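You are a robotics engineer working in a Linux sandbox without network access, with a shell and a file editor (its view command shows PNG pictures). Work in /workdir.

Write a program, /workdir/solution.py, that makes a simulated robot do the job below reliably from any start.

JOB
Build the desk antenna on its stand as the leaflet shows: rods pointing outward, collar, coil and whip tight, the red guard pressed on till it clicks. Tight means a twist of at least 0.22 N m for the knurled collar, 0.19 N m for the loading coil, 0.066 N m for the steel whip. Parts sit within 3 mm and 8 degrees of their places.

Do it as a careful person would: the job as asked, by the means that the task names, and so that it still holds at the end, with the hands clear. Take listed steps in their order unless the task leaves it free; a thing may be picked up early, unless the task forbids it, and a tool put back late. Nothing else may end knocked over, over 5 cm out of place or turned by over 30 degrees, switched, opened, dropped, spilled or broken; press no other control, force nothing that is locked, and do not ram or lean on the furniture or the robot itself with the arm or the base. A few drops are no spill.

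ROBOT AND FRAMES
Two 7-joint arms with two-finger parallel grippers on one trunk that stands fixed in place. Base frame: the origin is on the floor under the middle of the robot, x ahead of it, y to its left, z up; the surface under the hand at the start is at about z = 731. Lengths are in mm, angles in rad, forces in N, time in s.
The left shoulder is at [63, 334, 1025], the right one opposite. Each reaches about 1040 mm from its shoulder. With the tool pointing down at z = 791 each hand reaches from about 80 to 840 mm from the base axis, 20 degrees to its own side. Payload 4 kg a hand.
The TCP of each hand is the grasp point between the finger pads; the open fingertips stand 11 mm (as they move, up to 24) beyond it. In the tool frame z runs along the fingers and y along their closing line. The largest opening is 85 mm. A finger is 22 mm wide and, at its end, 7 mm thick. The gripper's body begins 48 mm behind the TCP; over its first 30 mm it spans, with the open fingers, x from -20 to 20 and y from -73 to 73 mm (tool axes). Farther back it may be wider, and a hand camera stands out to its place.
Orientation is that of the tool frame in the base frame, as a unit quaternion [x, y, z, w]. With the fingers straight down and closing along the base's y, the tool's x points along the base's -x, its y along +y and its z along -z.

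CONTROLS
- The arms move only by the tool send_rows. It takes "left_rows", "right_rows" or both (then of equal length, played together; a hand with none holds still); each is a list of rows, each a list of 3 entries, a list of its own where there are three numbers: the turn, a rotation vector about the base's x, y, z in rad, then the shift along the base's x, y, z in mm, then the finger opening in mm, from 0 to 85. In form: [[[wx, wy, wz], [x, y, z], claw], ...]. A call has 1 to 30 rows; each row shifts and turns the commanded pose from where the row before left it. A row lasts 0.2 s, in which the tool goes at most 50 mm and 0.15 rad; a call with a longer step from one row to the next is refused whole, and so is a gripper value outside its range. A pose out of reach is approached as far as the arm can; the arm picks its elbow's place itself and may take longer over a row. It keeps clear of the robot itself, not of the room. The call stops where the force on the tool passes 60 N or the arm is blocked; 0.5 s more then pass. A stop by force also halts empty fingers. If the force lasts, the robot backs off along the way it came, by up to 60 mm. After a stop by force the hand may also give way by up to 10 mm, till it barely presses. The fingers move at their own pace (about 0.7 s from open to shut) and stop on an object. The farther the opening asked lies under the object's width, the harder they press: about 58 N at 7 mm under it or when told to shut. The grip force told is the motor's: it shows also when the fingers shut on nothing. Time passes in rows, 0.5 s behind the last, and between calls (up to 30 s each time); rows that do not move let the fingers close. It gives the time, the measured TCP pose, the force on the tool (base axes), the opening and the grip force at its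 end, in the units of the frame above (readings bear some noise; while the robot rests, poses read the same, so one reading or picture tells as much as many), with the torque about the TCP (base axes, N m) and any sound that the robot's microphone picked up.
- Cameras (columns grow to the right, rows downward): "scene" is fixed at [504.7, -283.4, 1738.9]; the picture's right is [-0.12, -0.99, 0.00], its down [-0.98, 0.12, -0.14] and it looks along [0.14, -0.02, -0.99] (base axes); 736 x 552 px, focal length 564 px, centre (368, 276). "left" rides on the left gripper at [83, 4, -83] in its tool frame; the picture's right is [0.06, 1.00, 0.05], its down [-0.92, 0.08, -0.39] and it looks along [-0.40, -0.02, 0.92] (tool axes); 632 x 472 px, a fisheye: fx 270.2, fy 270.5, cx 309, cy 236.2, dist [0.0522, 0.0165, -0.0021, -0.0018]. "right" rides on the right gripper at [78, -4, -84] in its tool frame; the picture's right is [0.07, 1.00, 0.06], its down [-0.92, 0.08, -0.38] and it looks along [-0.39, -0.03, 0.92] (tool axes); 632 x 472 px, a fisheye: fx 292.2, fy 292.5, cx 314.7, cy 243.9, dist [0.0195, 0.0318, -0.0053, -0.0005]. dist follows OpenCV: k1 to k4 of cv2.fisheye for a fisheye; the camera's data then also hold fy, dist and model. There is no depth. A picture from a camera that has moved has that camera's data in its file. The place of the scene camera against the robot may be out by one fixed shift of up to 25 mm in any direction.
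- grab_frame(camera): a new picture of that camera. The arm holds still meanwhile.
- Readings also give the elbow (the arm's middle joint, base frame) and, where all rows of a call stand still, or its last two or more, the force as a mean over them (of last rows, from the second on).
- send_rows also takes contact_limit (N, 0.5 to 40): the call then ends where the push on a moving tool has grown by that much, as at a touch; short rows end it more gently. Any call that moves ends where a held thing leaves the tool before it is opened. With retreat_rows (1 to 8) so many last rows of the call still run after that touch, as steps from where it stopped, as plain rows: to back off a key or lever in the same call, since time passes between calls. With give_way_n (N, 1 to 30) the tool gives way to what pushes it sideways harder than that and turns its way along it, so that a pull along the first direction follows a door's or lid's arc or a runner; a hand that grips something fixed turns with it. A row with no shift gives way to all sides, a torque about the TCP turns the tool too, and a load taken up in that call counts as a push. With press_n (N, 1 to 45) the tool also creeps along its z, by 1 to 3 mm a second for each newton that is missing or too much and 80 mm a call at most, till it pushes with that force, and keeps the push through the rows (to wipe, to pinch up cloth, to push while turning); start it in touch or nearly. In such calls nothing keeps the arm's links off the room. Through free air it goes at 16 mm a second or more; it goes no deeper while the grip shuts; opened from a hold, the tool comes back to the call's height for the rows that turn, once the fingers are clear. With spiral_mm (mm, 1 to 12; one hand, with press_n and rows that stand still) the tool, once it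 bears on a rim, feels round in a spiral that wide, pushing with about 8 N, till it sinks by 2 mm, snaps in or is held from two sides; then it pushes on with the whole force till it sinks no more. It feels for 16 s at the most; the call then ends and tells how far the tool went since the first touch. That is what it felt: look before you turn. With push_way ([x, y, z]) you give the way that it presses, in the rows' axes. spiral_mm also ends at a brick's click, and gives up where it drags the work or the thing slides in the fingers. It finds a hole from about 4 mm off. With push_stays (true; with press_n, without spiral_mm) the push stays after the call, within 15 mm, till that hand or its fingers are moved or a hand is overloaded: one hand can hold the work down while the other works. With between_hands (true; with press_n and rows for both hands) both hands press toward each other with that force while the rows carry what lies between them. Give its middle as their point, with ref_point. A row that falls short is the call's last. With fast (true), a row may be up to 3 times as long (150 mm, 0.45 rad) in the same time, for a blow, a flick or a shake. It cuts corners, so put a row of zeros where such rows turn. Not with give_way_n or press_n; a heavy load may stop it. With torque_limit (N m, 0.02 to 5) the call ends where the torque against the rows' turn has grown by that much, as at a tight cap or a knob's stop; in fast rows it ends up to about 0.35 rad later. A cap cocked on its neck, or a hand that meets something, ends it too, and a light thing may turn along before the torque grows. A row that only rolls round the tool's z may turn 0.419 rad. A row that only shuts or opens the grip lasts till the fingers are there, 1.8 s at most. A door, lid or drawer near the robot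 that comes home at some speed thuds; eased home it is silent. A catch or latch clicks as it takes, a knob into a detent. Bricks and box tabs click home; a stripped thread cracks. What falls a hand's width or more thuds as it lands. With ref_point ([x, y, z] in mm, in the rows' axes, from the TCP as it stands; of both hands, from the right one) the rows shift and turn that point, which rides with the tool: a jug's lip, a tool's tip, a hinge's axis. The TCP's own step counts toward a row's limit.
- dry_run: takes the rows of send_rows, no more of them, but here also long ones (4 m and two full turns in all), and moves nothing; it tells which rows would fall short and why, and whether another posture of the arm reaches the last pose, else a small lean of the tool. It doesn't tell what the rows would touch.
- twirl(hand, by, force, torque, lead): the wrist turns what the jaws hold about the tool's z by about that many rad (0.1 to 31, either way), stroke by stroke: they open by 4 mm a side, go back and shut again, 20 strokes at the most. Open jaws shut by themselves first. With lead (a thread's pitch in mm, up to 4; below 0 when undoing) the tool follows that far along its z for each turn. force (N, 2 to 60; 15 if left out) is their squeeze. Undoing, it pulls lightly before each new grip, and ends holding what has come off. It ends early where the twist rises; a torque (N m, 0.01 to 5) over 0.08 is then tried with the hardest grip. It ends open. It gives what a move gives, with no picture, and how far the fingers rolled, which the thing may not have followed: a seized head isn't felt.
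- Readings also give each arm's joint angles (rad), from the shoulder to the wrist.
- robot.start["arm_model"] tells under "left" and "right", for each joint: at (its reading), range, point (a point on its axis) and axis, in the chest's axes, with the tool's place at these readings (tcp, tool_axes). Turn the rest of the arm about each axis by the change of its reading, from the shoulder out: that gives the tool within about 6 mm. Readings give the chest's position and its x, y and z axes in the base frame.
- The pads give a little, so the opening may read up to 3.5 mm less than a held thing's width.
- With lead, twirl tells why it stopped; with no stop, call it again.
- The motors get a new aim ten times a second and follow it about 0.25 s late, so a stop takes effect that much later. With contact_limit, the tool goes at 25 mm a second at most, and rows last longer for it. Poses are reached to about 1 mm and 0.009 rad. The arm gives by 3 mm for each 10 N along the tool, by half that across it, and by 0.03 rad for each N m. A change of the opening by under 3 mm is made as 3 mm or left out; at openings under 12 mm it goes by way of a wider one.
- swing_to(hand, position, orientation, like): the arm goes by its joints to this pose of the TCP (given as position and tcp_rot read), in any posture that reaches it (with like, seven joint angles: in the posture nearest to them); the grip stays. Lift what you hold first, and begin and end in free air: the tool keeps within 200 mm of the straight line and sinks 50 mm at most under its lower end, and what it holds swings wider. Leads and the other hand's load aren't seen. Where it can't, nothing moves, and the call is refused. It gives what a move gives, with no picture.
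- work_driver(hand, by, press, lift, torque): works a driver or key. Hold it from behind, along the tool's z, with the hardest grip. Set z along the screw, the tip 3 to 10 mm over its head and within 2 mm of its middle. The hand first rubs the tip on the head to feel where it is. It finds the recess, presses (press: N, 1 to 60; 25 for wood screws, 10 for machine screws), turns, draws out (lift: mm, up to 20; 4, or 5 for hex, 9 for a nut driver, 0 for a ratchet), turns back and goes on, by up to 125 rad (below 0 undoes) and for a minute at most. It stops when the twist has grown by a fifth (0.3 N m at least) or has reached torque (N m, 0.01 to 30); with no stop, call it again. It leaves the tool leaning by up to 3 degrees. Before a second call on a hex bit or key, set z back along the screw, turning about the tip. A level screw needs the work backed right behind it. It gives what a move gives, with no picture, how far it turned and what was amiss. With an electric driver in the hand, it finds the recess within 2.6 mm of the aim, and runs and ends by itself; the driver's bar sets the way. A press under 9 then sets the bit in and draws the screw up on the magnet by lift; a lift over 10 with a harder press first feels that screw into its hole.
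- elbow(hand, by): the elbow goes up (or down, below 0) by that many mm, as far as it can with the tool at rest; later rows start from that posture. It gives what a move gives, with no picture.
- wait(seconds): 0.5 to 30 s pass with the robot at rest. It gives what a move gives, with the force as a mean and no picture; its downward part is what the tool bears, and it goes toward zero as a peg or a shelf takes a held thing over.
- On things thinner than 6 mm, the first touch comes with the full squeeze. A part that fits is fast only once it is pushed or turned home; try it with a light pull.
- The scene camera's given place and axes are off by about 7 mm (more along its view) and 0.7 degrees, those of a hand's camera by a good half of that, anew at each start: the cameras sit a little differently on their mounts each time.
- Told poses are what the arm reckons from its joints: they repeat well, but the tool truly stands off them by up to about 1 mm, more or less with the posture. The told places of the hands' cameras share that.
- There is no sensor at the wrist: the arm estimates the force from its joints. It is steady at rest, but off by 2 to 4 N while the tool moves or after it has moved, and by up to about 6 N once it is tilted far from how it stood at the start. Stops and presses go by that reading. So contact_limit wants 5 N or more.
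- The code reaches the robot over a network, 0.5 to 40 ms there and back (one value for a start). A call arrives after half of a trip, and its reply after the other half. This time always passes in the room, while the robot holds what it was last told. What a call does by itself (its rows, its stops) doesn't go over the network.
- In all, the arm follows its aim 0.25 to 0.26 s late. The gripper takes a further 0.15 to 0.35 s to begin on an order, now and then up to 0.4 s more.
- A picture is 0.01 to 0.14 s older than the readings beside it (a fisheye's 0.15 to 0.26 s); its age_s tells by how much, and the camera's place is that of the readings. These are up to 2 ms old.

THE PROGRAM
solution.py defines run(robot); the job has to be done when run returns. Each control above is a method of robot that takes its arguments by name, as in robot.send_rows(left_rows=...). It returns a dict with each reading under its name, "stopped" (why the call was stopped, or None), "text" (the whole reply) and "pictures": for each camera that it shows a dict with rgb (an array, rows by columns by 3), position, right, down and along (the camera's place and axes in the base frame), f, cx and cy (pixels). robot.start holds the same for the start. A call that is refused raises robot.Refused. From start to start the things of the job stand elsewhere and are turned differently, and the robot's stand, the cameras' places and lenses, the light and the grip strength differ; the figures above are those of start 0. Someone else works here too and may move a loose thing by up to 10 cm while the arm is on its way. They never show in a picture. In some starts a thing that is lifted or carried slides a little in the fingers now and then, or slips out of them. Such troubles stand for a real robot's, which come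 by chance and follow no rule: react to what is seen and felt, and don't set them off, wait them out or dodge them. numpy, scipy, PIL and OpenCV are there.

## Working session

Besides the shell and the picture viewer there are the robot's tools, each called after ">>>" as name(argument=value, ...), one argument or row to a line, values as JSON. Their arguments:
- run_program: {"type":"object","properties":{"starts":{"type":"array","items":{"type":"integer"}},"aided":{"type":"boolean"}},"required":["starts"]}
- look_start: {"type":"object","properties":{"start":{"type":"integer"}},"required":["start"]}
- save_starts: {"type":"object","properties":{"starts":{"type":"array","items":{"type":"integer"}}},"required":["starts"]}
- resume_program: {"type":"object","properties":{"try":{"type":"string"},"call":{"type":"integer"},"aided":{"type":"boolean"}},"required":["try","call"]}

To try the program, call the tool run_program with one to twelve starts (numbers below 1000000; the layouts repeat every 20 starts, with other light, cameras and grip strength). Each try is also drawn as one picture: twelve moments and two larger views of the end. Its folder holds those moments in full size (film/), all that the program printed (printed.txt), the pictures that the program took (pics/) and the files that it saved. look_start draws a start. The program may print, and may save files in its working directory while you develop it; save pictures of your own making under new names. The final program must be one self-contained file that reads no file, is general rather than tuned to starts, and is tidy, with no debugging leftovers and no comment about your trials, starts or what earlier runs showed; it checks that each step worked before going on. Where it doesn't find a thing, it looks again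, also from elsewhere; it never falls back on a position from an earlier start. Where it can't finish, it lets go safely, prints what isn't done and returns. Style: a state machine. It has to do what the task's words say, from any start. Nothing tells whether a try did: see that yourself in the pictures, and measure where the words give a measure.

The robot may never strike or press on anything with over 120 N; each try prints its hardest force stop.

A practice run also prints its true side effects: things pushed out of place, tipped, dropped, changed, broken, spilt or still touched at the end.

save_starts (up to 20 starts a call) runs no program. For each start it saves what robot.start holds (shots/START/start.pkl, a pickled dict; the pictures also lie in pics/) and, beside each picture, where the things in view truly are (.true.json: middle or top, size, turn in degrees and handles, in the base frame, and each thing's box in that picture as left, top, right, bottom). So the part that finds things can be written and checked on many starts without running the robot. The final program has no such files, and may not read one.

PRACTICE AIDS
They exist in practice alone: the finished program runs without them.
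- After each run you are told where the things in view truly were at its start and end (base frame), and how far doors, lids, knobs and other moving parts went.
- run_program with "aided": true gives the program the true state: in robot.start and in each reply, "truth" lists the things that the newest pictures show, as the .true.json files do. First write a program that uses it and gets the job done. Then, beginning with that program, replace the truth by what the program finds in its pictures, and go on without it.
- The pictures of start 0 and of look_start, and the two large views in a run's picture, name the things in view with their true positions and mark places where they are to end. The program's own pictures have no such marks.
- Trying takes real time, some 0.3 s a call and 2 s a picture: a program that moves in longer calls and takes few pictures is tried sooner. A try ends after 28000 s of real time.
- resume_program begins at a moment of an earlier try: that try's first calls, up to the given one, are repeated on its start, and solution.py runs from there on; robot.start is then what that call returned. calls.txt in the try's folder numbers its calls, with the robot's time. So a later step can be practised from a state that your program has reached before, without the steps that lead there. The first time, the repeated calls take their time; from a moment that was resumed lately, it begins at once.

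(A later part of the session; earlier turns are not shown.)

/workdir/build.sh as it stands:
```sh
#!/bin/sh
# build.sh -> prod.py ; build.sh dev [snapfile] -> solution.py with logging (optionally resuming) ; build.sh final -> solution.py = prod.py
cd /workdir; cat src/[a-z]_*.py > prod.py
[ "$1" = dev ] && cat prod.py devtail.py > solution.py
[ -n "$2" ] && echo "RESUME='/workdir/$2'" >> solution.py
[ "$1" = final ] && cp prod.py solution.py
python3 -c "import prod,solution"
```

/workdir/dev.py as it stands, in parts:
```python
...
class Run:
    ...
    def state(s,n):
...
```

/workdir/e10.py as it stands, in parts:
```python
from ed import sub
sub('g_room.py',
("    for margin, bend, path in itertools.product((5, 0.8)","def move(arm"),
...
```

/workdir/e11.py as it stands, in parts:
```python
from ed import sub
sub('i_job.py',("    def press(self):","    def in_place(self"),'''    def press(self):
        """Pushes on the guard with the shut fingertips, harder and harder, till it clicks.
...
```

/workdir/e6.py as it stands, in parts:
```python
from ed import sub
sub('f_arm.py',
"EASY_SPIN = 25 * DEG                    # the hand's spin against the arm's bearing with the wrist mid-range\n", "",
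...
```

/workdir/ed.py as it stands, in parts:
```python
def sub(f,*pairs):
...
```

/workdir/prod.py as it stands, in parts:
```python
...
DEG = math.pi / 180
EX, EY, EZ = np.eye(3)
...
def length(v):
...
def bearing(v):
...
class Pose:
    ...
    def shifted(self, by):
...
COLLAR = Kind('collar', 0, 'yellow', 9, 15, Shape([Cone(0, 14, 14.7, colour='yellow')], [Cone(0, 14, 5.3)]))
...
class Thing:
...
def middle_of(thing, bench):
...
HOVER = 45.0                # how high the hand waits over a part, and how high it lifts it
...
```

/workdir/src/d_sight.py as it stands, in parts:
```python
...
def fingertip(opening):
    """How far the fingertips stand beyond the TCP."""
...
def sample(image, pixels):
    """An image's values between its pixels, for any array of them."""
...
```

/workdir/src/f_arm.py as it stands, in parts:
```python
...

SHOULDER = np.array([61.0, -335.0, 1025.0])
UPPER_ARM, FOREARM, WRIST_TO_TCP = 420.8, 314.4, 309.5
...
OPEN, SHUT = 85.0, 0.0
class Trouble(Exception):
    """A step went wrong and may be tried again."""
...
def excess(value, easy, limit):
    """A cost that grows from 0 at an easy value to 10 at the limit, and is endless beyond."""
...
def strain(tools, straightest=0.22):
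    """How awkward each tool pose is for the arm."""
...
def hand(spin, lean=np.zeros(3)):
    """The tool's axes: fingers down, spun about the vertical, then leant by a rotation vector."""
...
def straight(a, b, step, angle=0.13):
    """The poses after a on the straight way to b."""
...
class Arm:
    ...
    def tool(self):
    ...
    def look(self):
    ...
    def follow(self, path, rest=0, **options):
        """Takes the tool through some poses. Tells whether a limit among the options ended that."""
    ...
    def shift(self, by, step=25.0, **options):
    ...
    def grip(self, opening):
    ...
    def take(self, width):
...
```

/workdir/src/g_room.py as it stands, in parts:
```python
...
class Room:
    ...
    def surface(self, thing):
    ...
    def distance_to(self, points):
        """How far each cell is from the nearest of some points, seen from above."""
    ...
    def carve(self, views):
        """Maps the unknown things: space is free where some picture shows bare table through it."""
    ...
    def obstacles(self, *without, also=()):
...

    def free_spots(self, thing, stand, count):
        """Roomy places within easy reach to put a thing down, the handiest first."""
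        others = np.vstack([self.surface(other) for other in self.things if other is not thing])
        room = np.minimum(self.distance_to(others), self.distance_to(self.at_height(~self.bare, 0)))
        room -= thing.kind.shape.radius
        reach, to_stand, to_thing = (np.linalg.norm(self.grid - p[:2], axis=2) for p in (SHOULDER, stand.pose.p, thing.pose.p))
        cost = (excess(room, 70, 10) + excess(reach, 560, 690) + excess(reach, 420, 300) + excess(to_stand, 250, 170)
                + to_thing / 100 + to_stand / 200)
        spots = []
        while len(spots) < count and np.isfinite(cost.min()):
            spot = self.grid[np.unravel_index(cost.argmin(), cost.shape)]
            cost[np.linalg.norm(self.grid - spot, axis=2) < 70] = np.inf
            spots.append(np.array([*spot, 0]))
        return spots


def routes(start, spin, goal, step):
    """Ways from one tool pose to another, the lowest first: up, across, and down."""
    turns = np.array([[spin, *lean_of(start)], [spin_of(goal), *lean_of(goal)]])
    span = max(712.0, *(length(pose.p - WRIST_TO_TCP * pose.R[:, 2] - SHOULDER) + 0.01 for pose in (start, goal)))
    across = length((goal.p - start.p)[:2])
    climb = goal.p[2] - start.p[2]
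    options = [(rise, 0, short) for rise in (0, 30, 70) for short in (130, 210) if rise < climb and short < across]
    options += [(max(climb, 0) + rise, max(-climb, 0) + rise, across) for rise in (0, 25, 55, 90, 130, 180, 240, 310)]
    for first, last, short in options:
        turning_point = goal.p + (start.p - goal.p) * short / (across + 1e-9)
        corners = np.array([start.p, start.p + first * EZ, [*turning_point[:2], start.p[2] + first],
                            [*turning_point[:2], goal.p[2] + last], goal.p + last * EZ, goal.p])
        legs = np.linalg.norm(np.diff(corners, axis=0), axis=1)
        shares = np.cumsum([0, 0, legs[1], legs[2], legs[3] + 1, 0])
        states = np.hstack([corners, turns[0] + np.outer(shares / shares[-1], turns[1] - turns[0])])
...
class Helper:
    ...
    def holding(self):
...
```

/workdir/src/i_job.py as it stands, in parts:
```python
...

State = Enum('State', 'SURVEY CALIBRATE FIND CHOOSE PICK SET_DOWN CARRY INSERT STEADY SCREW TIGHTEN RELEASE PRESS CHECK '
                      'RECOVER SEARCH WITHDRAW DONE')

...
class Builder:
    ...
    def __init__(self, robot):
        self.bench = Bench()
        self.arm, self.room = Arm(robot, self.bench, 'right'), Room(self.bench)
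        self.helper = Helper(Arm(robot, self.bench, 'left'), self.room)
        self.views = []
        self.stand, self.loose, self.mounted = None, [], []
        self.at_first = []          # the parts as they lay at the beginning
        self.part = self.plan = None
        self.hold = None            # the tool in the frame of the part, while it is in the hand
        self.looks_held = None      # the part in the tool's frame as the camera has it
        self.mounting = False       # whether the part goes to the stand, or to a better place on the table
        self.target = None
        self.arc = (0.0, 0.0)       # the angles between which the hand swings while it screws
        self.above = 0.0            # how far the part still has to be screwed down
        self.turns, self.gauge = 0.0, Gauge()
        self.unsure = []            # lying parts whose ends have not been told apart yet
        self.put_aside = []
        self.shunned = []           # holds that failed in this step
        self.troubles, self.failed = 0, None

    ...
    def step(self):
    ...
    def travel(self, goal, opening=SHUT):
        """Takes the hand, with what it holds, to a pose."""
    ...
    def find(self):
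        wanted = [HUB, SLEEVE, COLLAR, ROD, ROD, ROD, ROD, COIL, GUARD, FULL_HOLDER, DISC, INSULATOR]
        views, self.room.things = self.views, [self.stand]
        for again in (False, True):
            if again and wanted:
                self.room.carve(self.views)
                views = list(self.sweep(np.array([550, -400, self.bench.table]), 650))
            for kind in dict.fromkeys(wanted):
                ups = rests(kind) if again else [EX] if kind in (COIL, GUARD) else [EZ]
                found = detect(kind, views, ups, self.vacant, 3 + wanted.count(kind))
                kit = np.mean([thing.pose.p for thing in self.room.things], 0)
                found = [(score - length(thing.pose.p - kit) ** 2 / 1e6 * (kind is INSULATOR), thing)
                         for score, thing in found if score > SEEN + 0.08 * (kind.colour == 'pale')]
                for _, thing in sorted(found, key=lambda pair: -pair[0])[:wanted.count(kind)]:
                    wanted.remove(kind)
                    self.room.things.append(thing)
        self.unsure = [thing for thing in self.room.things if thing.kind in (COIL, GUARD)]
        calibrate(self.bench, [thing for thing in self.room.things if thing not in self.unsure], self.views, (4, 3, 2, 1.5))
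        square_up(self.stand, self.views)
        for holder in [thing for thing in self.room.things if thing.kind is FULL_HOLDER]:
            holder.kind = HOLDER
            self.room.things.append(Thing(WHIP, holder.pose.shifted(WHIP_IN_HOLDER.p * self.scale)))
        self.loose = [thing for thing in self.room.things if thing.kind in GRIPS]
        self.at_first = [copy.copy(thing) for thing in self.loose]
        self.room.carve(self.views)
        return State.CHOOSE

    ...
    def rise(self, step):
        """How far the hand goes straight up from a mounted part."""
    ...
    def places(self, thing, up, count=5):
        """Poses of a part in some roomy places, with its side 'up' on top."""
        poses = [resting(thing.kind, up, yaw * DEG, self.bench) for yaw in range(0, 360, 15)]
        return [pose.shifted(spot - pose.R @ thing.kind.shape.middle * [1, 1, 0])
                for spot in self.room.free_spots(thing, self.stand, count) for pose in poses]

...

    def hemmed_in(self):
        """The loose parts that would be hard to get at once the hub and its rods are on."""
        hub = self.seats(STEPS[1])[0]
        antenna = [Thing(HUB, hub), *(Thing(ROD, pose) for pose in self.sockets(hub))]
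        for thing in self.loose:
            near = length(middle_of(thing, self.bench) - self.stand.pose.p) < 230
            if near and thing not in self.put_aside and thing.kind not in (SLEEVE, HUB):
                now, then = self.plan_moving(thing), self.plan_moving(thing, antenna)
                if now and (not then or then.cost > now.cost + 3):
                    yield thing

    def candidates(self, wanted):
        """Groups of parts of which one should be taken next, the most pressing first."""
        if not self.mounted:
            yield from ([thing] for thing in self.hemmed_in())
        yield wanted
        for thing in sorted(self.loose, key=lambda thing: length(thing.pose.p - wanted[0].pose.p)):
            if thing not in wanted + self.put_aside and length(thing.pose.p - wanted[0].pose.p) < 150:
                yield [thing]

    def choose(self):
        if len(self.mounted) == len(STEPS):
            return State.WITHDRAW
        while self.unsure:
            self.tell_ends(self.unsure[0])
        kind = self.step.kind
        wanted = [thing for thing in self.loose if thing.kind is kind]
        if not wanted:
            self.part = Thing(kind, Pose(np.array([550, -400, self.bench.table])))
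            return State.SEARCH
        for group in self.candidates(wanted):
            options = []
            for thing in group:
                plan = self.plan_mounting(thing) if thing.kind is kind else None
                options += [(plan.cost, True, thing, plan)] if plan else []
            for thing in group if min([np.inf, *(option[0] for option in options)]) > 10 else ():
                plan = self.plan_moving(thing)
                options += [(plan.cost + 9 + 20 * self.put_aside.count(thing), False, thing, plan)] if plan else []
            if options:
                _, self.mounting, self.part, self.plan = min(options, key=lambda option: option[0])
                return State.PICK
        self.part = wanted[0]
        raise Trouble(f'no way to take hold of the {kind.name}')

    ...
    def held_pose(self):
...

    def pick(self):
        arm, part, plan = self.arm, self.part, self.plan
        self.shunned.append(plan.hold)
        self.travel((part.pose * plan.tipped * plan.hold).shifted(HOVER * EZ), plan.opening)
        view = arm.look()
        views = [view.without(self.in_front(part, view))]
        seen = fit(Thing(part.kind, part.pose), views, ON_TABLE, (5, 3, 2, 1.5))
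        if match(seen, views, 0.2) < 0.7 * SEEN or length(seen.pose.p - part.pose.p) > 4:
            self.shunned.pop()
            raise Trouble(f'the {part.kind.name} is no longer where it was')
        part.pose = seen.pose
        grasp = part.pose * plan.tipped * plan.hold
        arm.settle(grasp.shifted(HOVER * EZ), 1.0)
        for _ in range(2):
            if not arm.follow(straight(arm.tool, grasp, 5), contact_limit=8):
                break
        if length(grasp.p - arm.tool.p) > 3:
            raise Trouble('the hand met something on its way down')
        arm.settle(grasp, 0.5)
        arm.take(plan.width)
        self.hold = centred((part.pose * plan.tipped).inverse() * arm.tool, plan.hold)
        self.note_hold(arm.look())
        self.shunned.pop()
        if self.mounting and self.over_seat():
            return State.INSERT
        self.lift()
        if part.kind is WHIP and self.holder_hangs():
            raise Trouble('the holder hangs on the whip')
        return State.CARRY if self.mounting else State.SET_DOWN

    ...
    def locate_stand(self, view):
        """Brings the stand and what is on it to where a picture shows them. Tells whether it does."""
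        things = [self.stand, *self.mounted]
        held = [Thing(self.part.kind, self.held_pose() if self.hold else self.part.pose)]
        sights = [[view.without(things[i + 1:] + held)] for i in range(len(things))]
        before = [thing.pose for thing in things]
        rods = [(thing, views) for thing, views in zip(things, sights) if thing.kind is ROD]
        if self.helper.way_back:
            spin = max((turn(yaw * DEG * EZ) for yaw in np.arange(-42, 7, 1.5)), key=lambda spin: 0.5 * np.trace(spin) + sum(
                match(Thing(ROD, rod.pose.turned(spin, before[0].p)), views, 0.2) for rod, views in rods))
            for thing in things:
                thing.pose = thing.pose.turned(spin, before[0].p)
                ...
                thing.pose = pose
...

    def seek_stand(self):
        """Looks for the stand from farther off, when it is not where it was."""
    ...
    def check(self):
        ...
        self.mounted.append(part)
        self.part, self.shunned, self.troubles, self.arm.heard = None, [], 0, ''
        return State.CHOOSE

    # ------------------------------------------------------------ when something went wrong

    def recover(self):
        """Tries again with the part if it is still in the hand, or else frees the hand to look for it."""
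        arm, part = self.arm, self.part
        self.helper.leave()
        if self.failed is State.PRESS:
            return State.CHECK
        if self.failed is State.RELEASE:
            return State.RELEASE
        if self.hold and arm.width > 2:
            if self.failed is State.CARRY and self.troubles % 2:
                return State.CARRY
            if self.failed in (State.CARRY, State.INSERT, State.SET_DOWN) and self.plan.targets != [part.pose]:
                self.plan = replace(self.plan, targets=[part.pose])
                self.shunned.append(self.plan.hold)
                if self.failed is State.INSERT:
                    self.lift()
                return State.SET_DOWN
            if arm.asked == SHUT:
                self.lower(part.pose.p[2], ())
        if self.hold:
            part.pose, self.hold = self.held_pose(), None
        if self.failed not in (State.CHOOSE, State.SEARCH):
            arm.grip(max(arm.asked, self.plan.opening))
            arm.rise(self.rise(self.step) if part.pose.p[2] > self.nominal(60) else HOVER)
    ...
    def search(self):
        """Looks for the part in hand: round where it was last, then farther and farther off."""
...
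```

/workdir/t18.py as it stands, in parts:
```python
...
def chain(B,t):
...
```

```bash
cd /workdir; cat > e13.py <<'E'
from ed import sub
sub('g_room.py','''        return spots


def routes''','''        return spots

    def best_slide(self, antenna):
        """A free, straight slide that brings the stand, with what is on it, into the left hand's reach; zero if there is none."""
        foot, scale, others = antenna[0].pose.p, self.bench.scale, self.obstacles(*antenna).tree.data
        tall = others[others[:, 2] > self.bench.table + 70 * scale]
        room = np.minimum(self.distance_to(others) - 60 * scale, self.distance_to(tall) - 122 * scale)
        cells = [(foot[:2] + share * (self.grid - foot[:2]) - self.grid[0, 0]) / self.CELL for share in np.linspace(0.2, 1, 12)]
        narrowest = np.min([sample(room, at[..., ::-1]) for at in cells], 0)
        left, right, far = (np.linalg.norm(self.grid - p[:2], axis=2) for p in (LEFT_SHOULDER, SHOULDER, foot))
        cost = (excess(narrowest, 20, 4) + excess(room, 110, 4) / 2 + excess(left, 940, 1025) + excess(right, 420, 330)
                + excess(right, 640, 700) + far / 50 + 3 * (far > 42))
        best = self.grid[np.unravel_index(cost.argmin(), cost.shape)]
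        return np.array([*(best - foot[:2]), 0]) * np.isfinite(cost.min())


def routes''')
sub('f_arm.py','SHOULDER = np.array([61.0, -335.0, 1025.0])','SHOULDER, LEFT_SHOULDER = np.array([[61.0, -335.0, 1025.0], [61.0, 335.0, 1025.0]])')
sub('i_job.py',"'RECOVER SEARCH WITHDRAW DONE')","'FETCH RECOVER SEARCH WITHDRAW DONE')",
'''self.arm.heard = None, [], 0, ''
        return State.CHOOSE
''','''self.arm.heard = None, [], 0, ''
        return State.FETCH if self.step.kind is COLLAR else State.CHOOSE

    def fetch(self):
        """Slides the stand by its post if it is too far off for the left hand. One that does not slide needs no holding."""
        arm, antenna, foot = self.arm, [self.stand, *self.mounted], self.stand.pose.p
        slide = self.room.best_slide(antenna)
        if length((foot - LEFT_SHOULDER)[:2]) < 1005 or not slide.any() or self.troubles > 1:
            return State.CHOOSE
        tools = [Pose(foot + (133 * self.scale + fingertip(SHUT)) * EZ, hand(bearing(slide) + side * DEG)) for side in (-90, 90)]
        grasp = tools[strain(tools).argmin()]
        self.travel(grasp.shifted(HOVER * EZ), 30)
        if not self.locate_stand(arm.look()):
            self.seek_stand()
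            raise Trouble('the stand was no longer where it was')
        try:
            arm.follow(straight(arm.tool, grasp.shifted(self.stand.pose.p - foot), 5), contact_limit=8)
            arm.take(5.5 * self.scale)
            taken = arm.tool.p
            arm.shift(slide, 5, contact_limit=14)
            for thing in antenna:
                thing.pose = thing.pose.shifted((arm.tool.p - taken) * [1, 1, 0])
        finally:
            arm.grip(30)
            arm.rise(HOVER)
        self.locate_stand(arm.look())
        return State.CHOOSE
''',
'''        held = [Thing(self.part.kind, self.held_pose() if self.hold else self.part.pose)]
''','''        held = [Thing(self.part.kind, self.held_pose() if self.hold else self.part.pose)] if self.part else []
''')
E
python3 e13.py; ./build.sh; sed -n 33,41p src/d_sight.py; cat > t40.py <<'E'
from dev import *
import re
for d in ('023_start8','023_start11','023_start5','023_start1'):
    R=Run(d); n=int(re.search(r'^> choose collar call (\d+)',open(R.dir+'/log.txt').read(),re.M).group(1)); B=R.state(n); t=time.time()
    s=B.room.best_slide([B.stand,*B.mounted]); p=B.stand.pose.p+s
    tools=[Pose(B.stand.pose.p+(133*B.scale+fingertip(0)+h)*EZ,hand(bearing(s)+side*DEG)) for side in(-90,90) for h in (0,45)]
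    print(d,n,s,p,length((p-LEFT_SHOULDER)[:2]).round(),[(x.kind.name,int(length((middle_of(x,B.bench)-p)[:2]))) for x in B.loose],strain(tools),round(time.time()-t,1))
E
python3 t40.py
```

```text
def sample(image, pixels):
    """An image's values between its pixels, for any array of them."""
    count = pixels.size // 2
    grid = np.zeros((count // 256 + 1, 256, 2), np.float32)
    grid.reshape(-1, 2)[:count] = pixels.reshape(-1, 2)
    values = cv2.remap(image, grid, None, cv2.INTER_LINEAR, borderMode=cv2.BORDER_REPLICATE)
    return values.reshape(-1, *image.shape[2:])[:count].reshape(pixels.shape[:-1] + image.shape[2:])

Traceback (most recent call last):
  File "/workdir/t40.py", line 7, in <module>
    print(d,n,s,p,length((p-LEFT_SHOULDER)[:2]).round(),[(x.kind.name,int(length((middle_of(x,B.bench)-p)[:2]))) for x in B.loose],strain(tools),round(time.time()-t,1))
                  ^^^^^^^^^^^^^^^^^^^^^^^^^^^^^^^^^^^
AttributeError: 'float' object has no attribute 'round'
```

```bash
cd /workdir && sed -i 's/length((p-LEFT_SHOULDER)\[:2\]).round()/round(length((p-LEFT_SHOULDER)[:2]))/' t40.py; python3 t40.py
```

```text
023_start8 233 [-118.15   86.38    0.  ] [ 592.   -464.    742.37] 959 [('collar', 316), ('coil', 108), ('guard', 99), ('insulator', 102), ('whip', 281)] [2.7  5.96 3.27 6.6 ] 0.1
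023_start11 333 [-134.92  -17.34    0.  ] [ 544.   -500.    741.03] 965 [('collar', 123), ('coil', 126), ('guard', 240), ('insulator', 204), ('whip', 255)] [0.56 0.63 0.   0.  ] 0.1
023_start5 237 [-33.92  23.04   0.  ] [ 640.   -436.    740.44] 964 [('collar', 293), ('coil', 142), ('guard', 157), ('insulator', 298), ('whip', 185)] [0.   0.   0.47 0.55] 0.1
023_start1 210 [-34.48  23.62   0.  ] [ 652.   -400.    741.69] 943 [('collar', 163), ('coil', 227), ('guard', 204), ('insulator', 233), ('whip', 332)] [0.   0.   0.72 0.84] 0.1
```

```bash
cd /workdir; cat > e14.py <<'E'
from ed import sub
sub('g_room.py',("    def best_slide(self","        tall = others"),'''    def best_slide(self, stand, loose):
        """A straight slide that brings a stand into the left hand's reach if it is beyond; only loose parts may be in its way."""
        foot, scale, others = stand.pose.p, self.bench.scale, self.obstacles(stand, *loose).tree.data
        if length((foot - LEFT_SHOULDER)[:2]) < 1005:
            return np.zeros(3)
''',"""        tall = others[others[:, 2] > self.bench.table + 70 * scale]
        room = np.minimum(self.distance_to(others) - 60 * scale, self.distance_to(tall) - 122 * scale)
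""","""        room = self.distance_to(others) - 60 * scale
""","excess(room, 110, 4) / 2","excess(room, 120, 65)")
sub('i_job.py',("        return State.FETCH if self.step.kind is COLLAR","    # ------------------------------------------------------------ when something"),
'''        return State.CHOOSE

''',
"'SURVEY CALIBRATE FIND CHOOSE PICK SET_DOWN CARRY INSERT STEADY SCREW TIGHTEN RELEASE PRESS CHECK '\n                      'FETCH RECOVER",
"'SURVEY CALIBRATE FIND CHOOSE FETCH PICK SET_DOWN CARRY INSERT STEADY SCREW TIGHTEN RELEASE PRESS '\n                      'CHECK RECOVER",
"""        self.at_first = []  ""","""        self.slide = np.zeros(3)    # how the stand has yet to be slid for the left hand to reach it
        self.at_first = []  """,
"""        self.room.carve(self.views)
        return State.CHOOSE""","""        self.room.carve(self.views)
        self.slide = self.room.best_slide(self.stand, self.loose)
        return State.CHOOSE""",
"self.room.free_spots(thing, self.stand, count)","self.room.free_spots(thing, self.stand.pose.p + self.slide, count)",
'''    def hemmed_in(self):''','''    def in_the_way(self):
        """The loose parts that the stand would run into on its slide."""
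        track = cKDTree((self.stand.pose.p + np.linspace(0, self.slide, 20))[:, :2])
        return [thing for thing in self.loose if track.query(self.room.surface(thing)[:, :2])[0].min() < 60 * self.scale + 8]

    def hemmed_in(self):''',
"for thing in self.hemmed_in())","for thing in itertools.chain(self.in_the_way(), self.hemmed_in()))",
"""        kind = self.step.kind
        wanted = [thing for thing in self.loose if thing.kind is kind]
""","""        if self.slide.any() and not self.mounted and not self.in_the_way():
            return State.FETCH
        kind = self.step.kind
        wanted = [thing for thing in self.loose if thing.kind is kind]
""",
'''    def pick(self):''','''    def fetch(self):
        """Slides the stand by its post. One that does not slide easily stays where it is: it needs no holding."""
        arm, stand, foot, slide = self.arm, self.stand, self.stand.pose.p, self.slide
        self.part, self.slide = None, np.zeros(3)
        if not slide.any():
            self.slide = self.room.best_slide(stand, self.loose) * (self.troubles < 3)
            return State.CHOOSE
        tools = [Pose(foot + (108 * self.scale + fingertip(10)) * EZ, hand(bearing(slide) + side * DEG)) for side in (-90, 90)]
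        grasp, rise = tools[strain(tools).argmin()], 54 * self.scale + 15
        self.travel(grasp.shifted(rise * EZ), 35)
        if not self.locate_stand(arm.look()):
            self.seek_stand()
            raise Trouble('the stand was no longer where it had been')
        try:
            arm.follow(straight(arm.tool, grasp.shifted(stand.pose.p - foot), 5), contact_limit=8)
            arm.take(9.5 * self.scale)
            taken = arm.tool.p
            arm.shift(slide, 5, contact_limit=14)
            stand.pose = stand.pose.shifted((arm.tool.p - taken) * [1, 1, 0])
        finally:
            arm.grip(35)
            arm.rise(rise)
        if not self.locate_stand(arm.look()):
            self.seek_stand()
        return State.CHOOSE

    def pick(self):''')
sub('g_room.py',"def free_spots(self, thing, stand, count):","def free_spots(self, thing, site, count):","(SHOULDER, stand.pose.p, thing.pose.p)","(SHOULDER, site, thing.pose.p)",
'"""Roomy places within easy reach to put a thing down, the handiest first."""','"""Roomy places within easy reach, and off the stand\'s site, to put a thing down; the handiest first."""')
E
python3 e14.py; ./build.sh dev; cat > t40.py <<'E'
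from dev import *
import re
for d in ('023_start8','023_start11','023_start5'):
    R=Run(d); n=int(re.search(r'^> pick \w+ call (\d+)',open(R.dir+'/log.txt').read(),re.M).group(1)); B=R.state(n); t=time.time()
    B.slide=s=B.room.best_slide(B.stand,B.loose); p=B.stand.pose.p+s
    print(d,n,s,p,round(length((p-LEFT_SHOULDER)[:2])),[x.kind.name for x in B.in_the_way()],B.choose(),B.part.kind.name,round(time.time()-t,1))
E
python3 t40.py
```

```text
023_start8 52 [-85.99 122.3    0.  ] [ 624.   -428.    742.37] 948 ['rod', 'guard'] State.PICK rod 0.8
023_start11 106 [-46.51  62.58   0.  ] [ 632.   -420.    741.03] 947 ['coil'] State.PICK coil 0.3
023_start5 52 [0. 0. 0.] [ 674.15 -458.8   740.44] 1003 [] State.PICK sleeve 21.8
```

```bash
cd /workdir && ls && wc -l src/*
```

```text
build.sh
cal0.npy
cal10.npy
dev.py
devtail.py
e1.py
e10.py
e11.py
e13.py
e14.py
e2.py
e3.py
e4.py
e5.py
e6.py
e7.py
e8.py
e9.py
ed.py
exp.py
fin.py
hd.py
lg.sh
lib0.py
lib1.py
m1.py
m2.py
mont.py
pics
prod.py
runs
sh.sh
shots
showtrue.py
solution.py
src
src_020
start0
t1.py
t10.py
t11.py
t12.py
t13.py
t14.py
t15.py
t16.py
t17.py
t18.py
t19.py
t2.py
t20.py
t21.py
t22.py
t23.py
t24.py
t25.py
t26.py
t27.py
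t28.py
t29.py
t3.py
t30.py
t31.py
t32.py
t33.py
t34.py
t35.py
t36.py
t37.py
t38.py
t39.py
t4.py
t40.py
t5.py
t6.py
t7.py
t8.py
t9.py
tw.py
v
vis0.py
xtra1.py
    85 src/a_head.py
   128 src/b_shapes.py
    60 src/c_kit.py
   292 src/d_sight.py
   217 src/e_find.py
   223 src/f_arm.py
   294 src/g_room.py
   136 src/h_plan.py
   858 src/i_job.py
  2293 total
```

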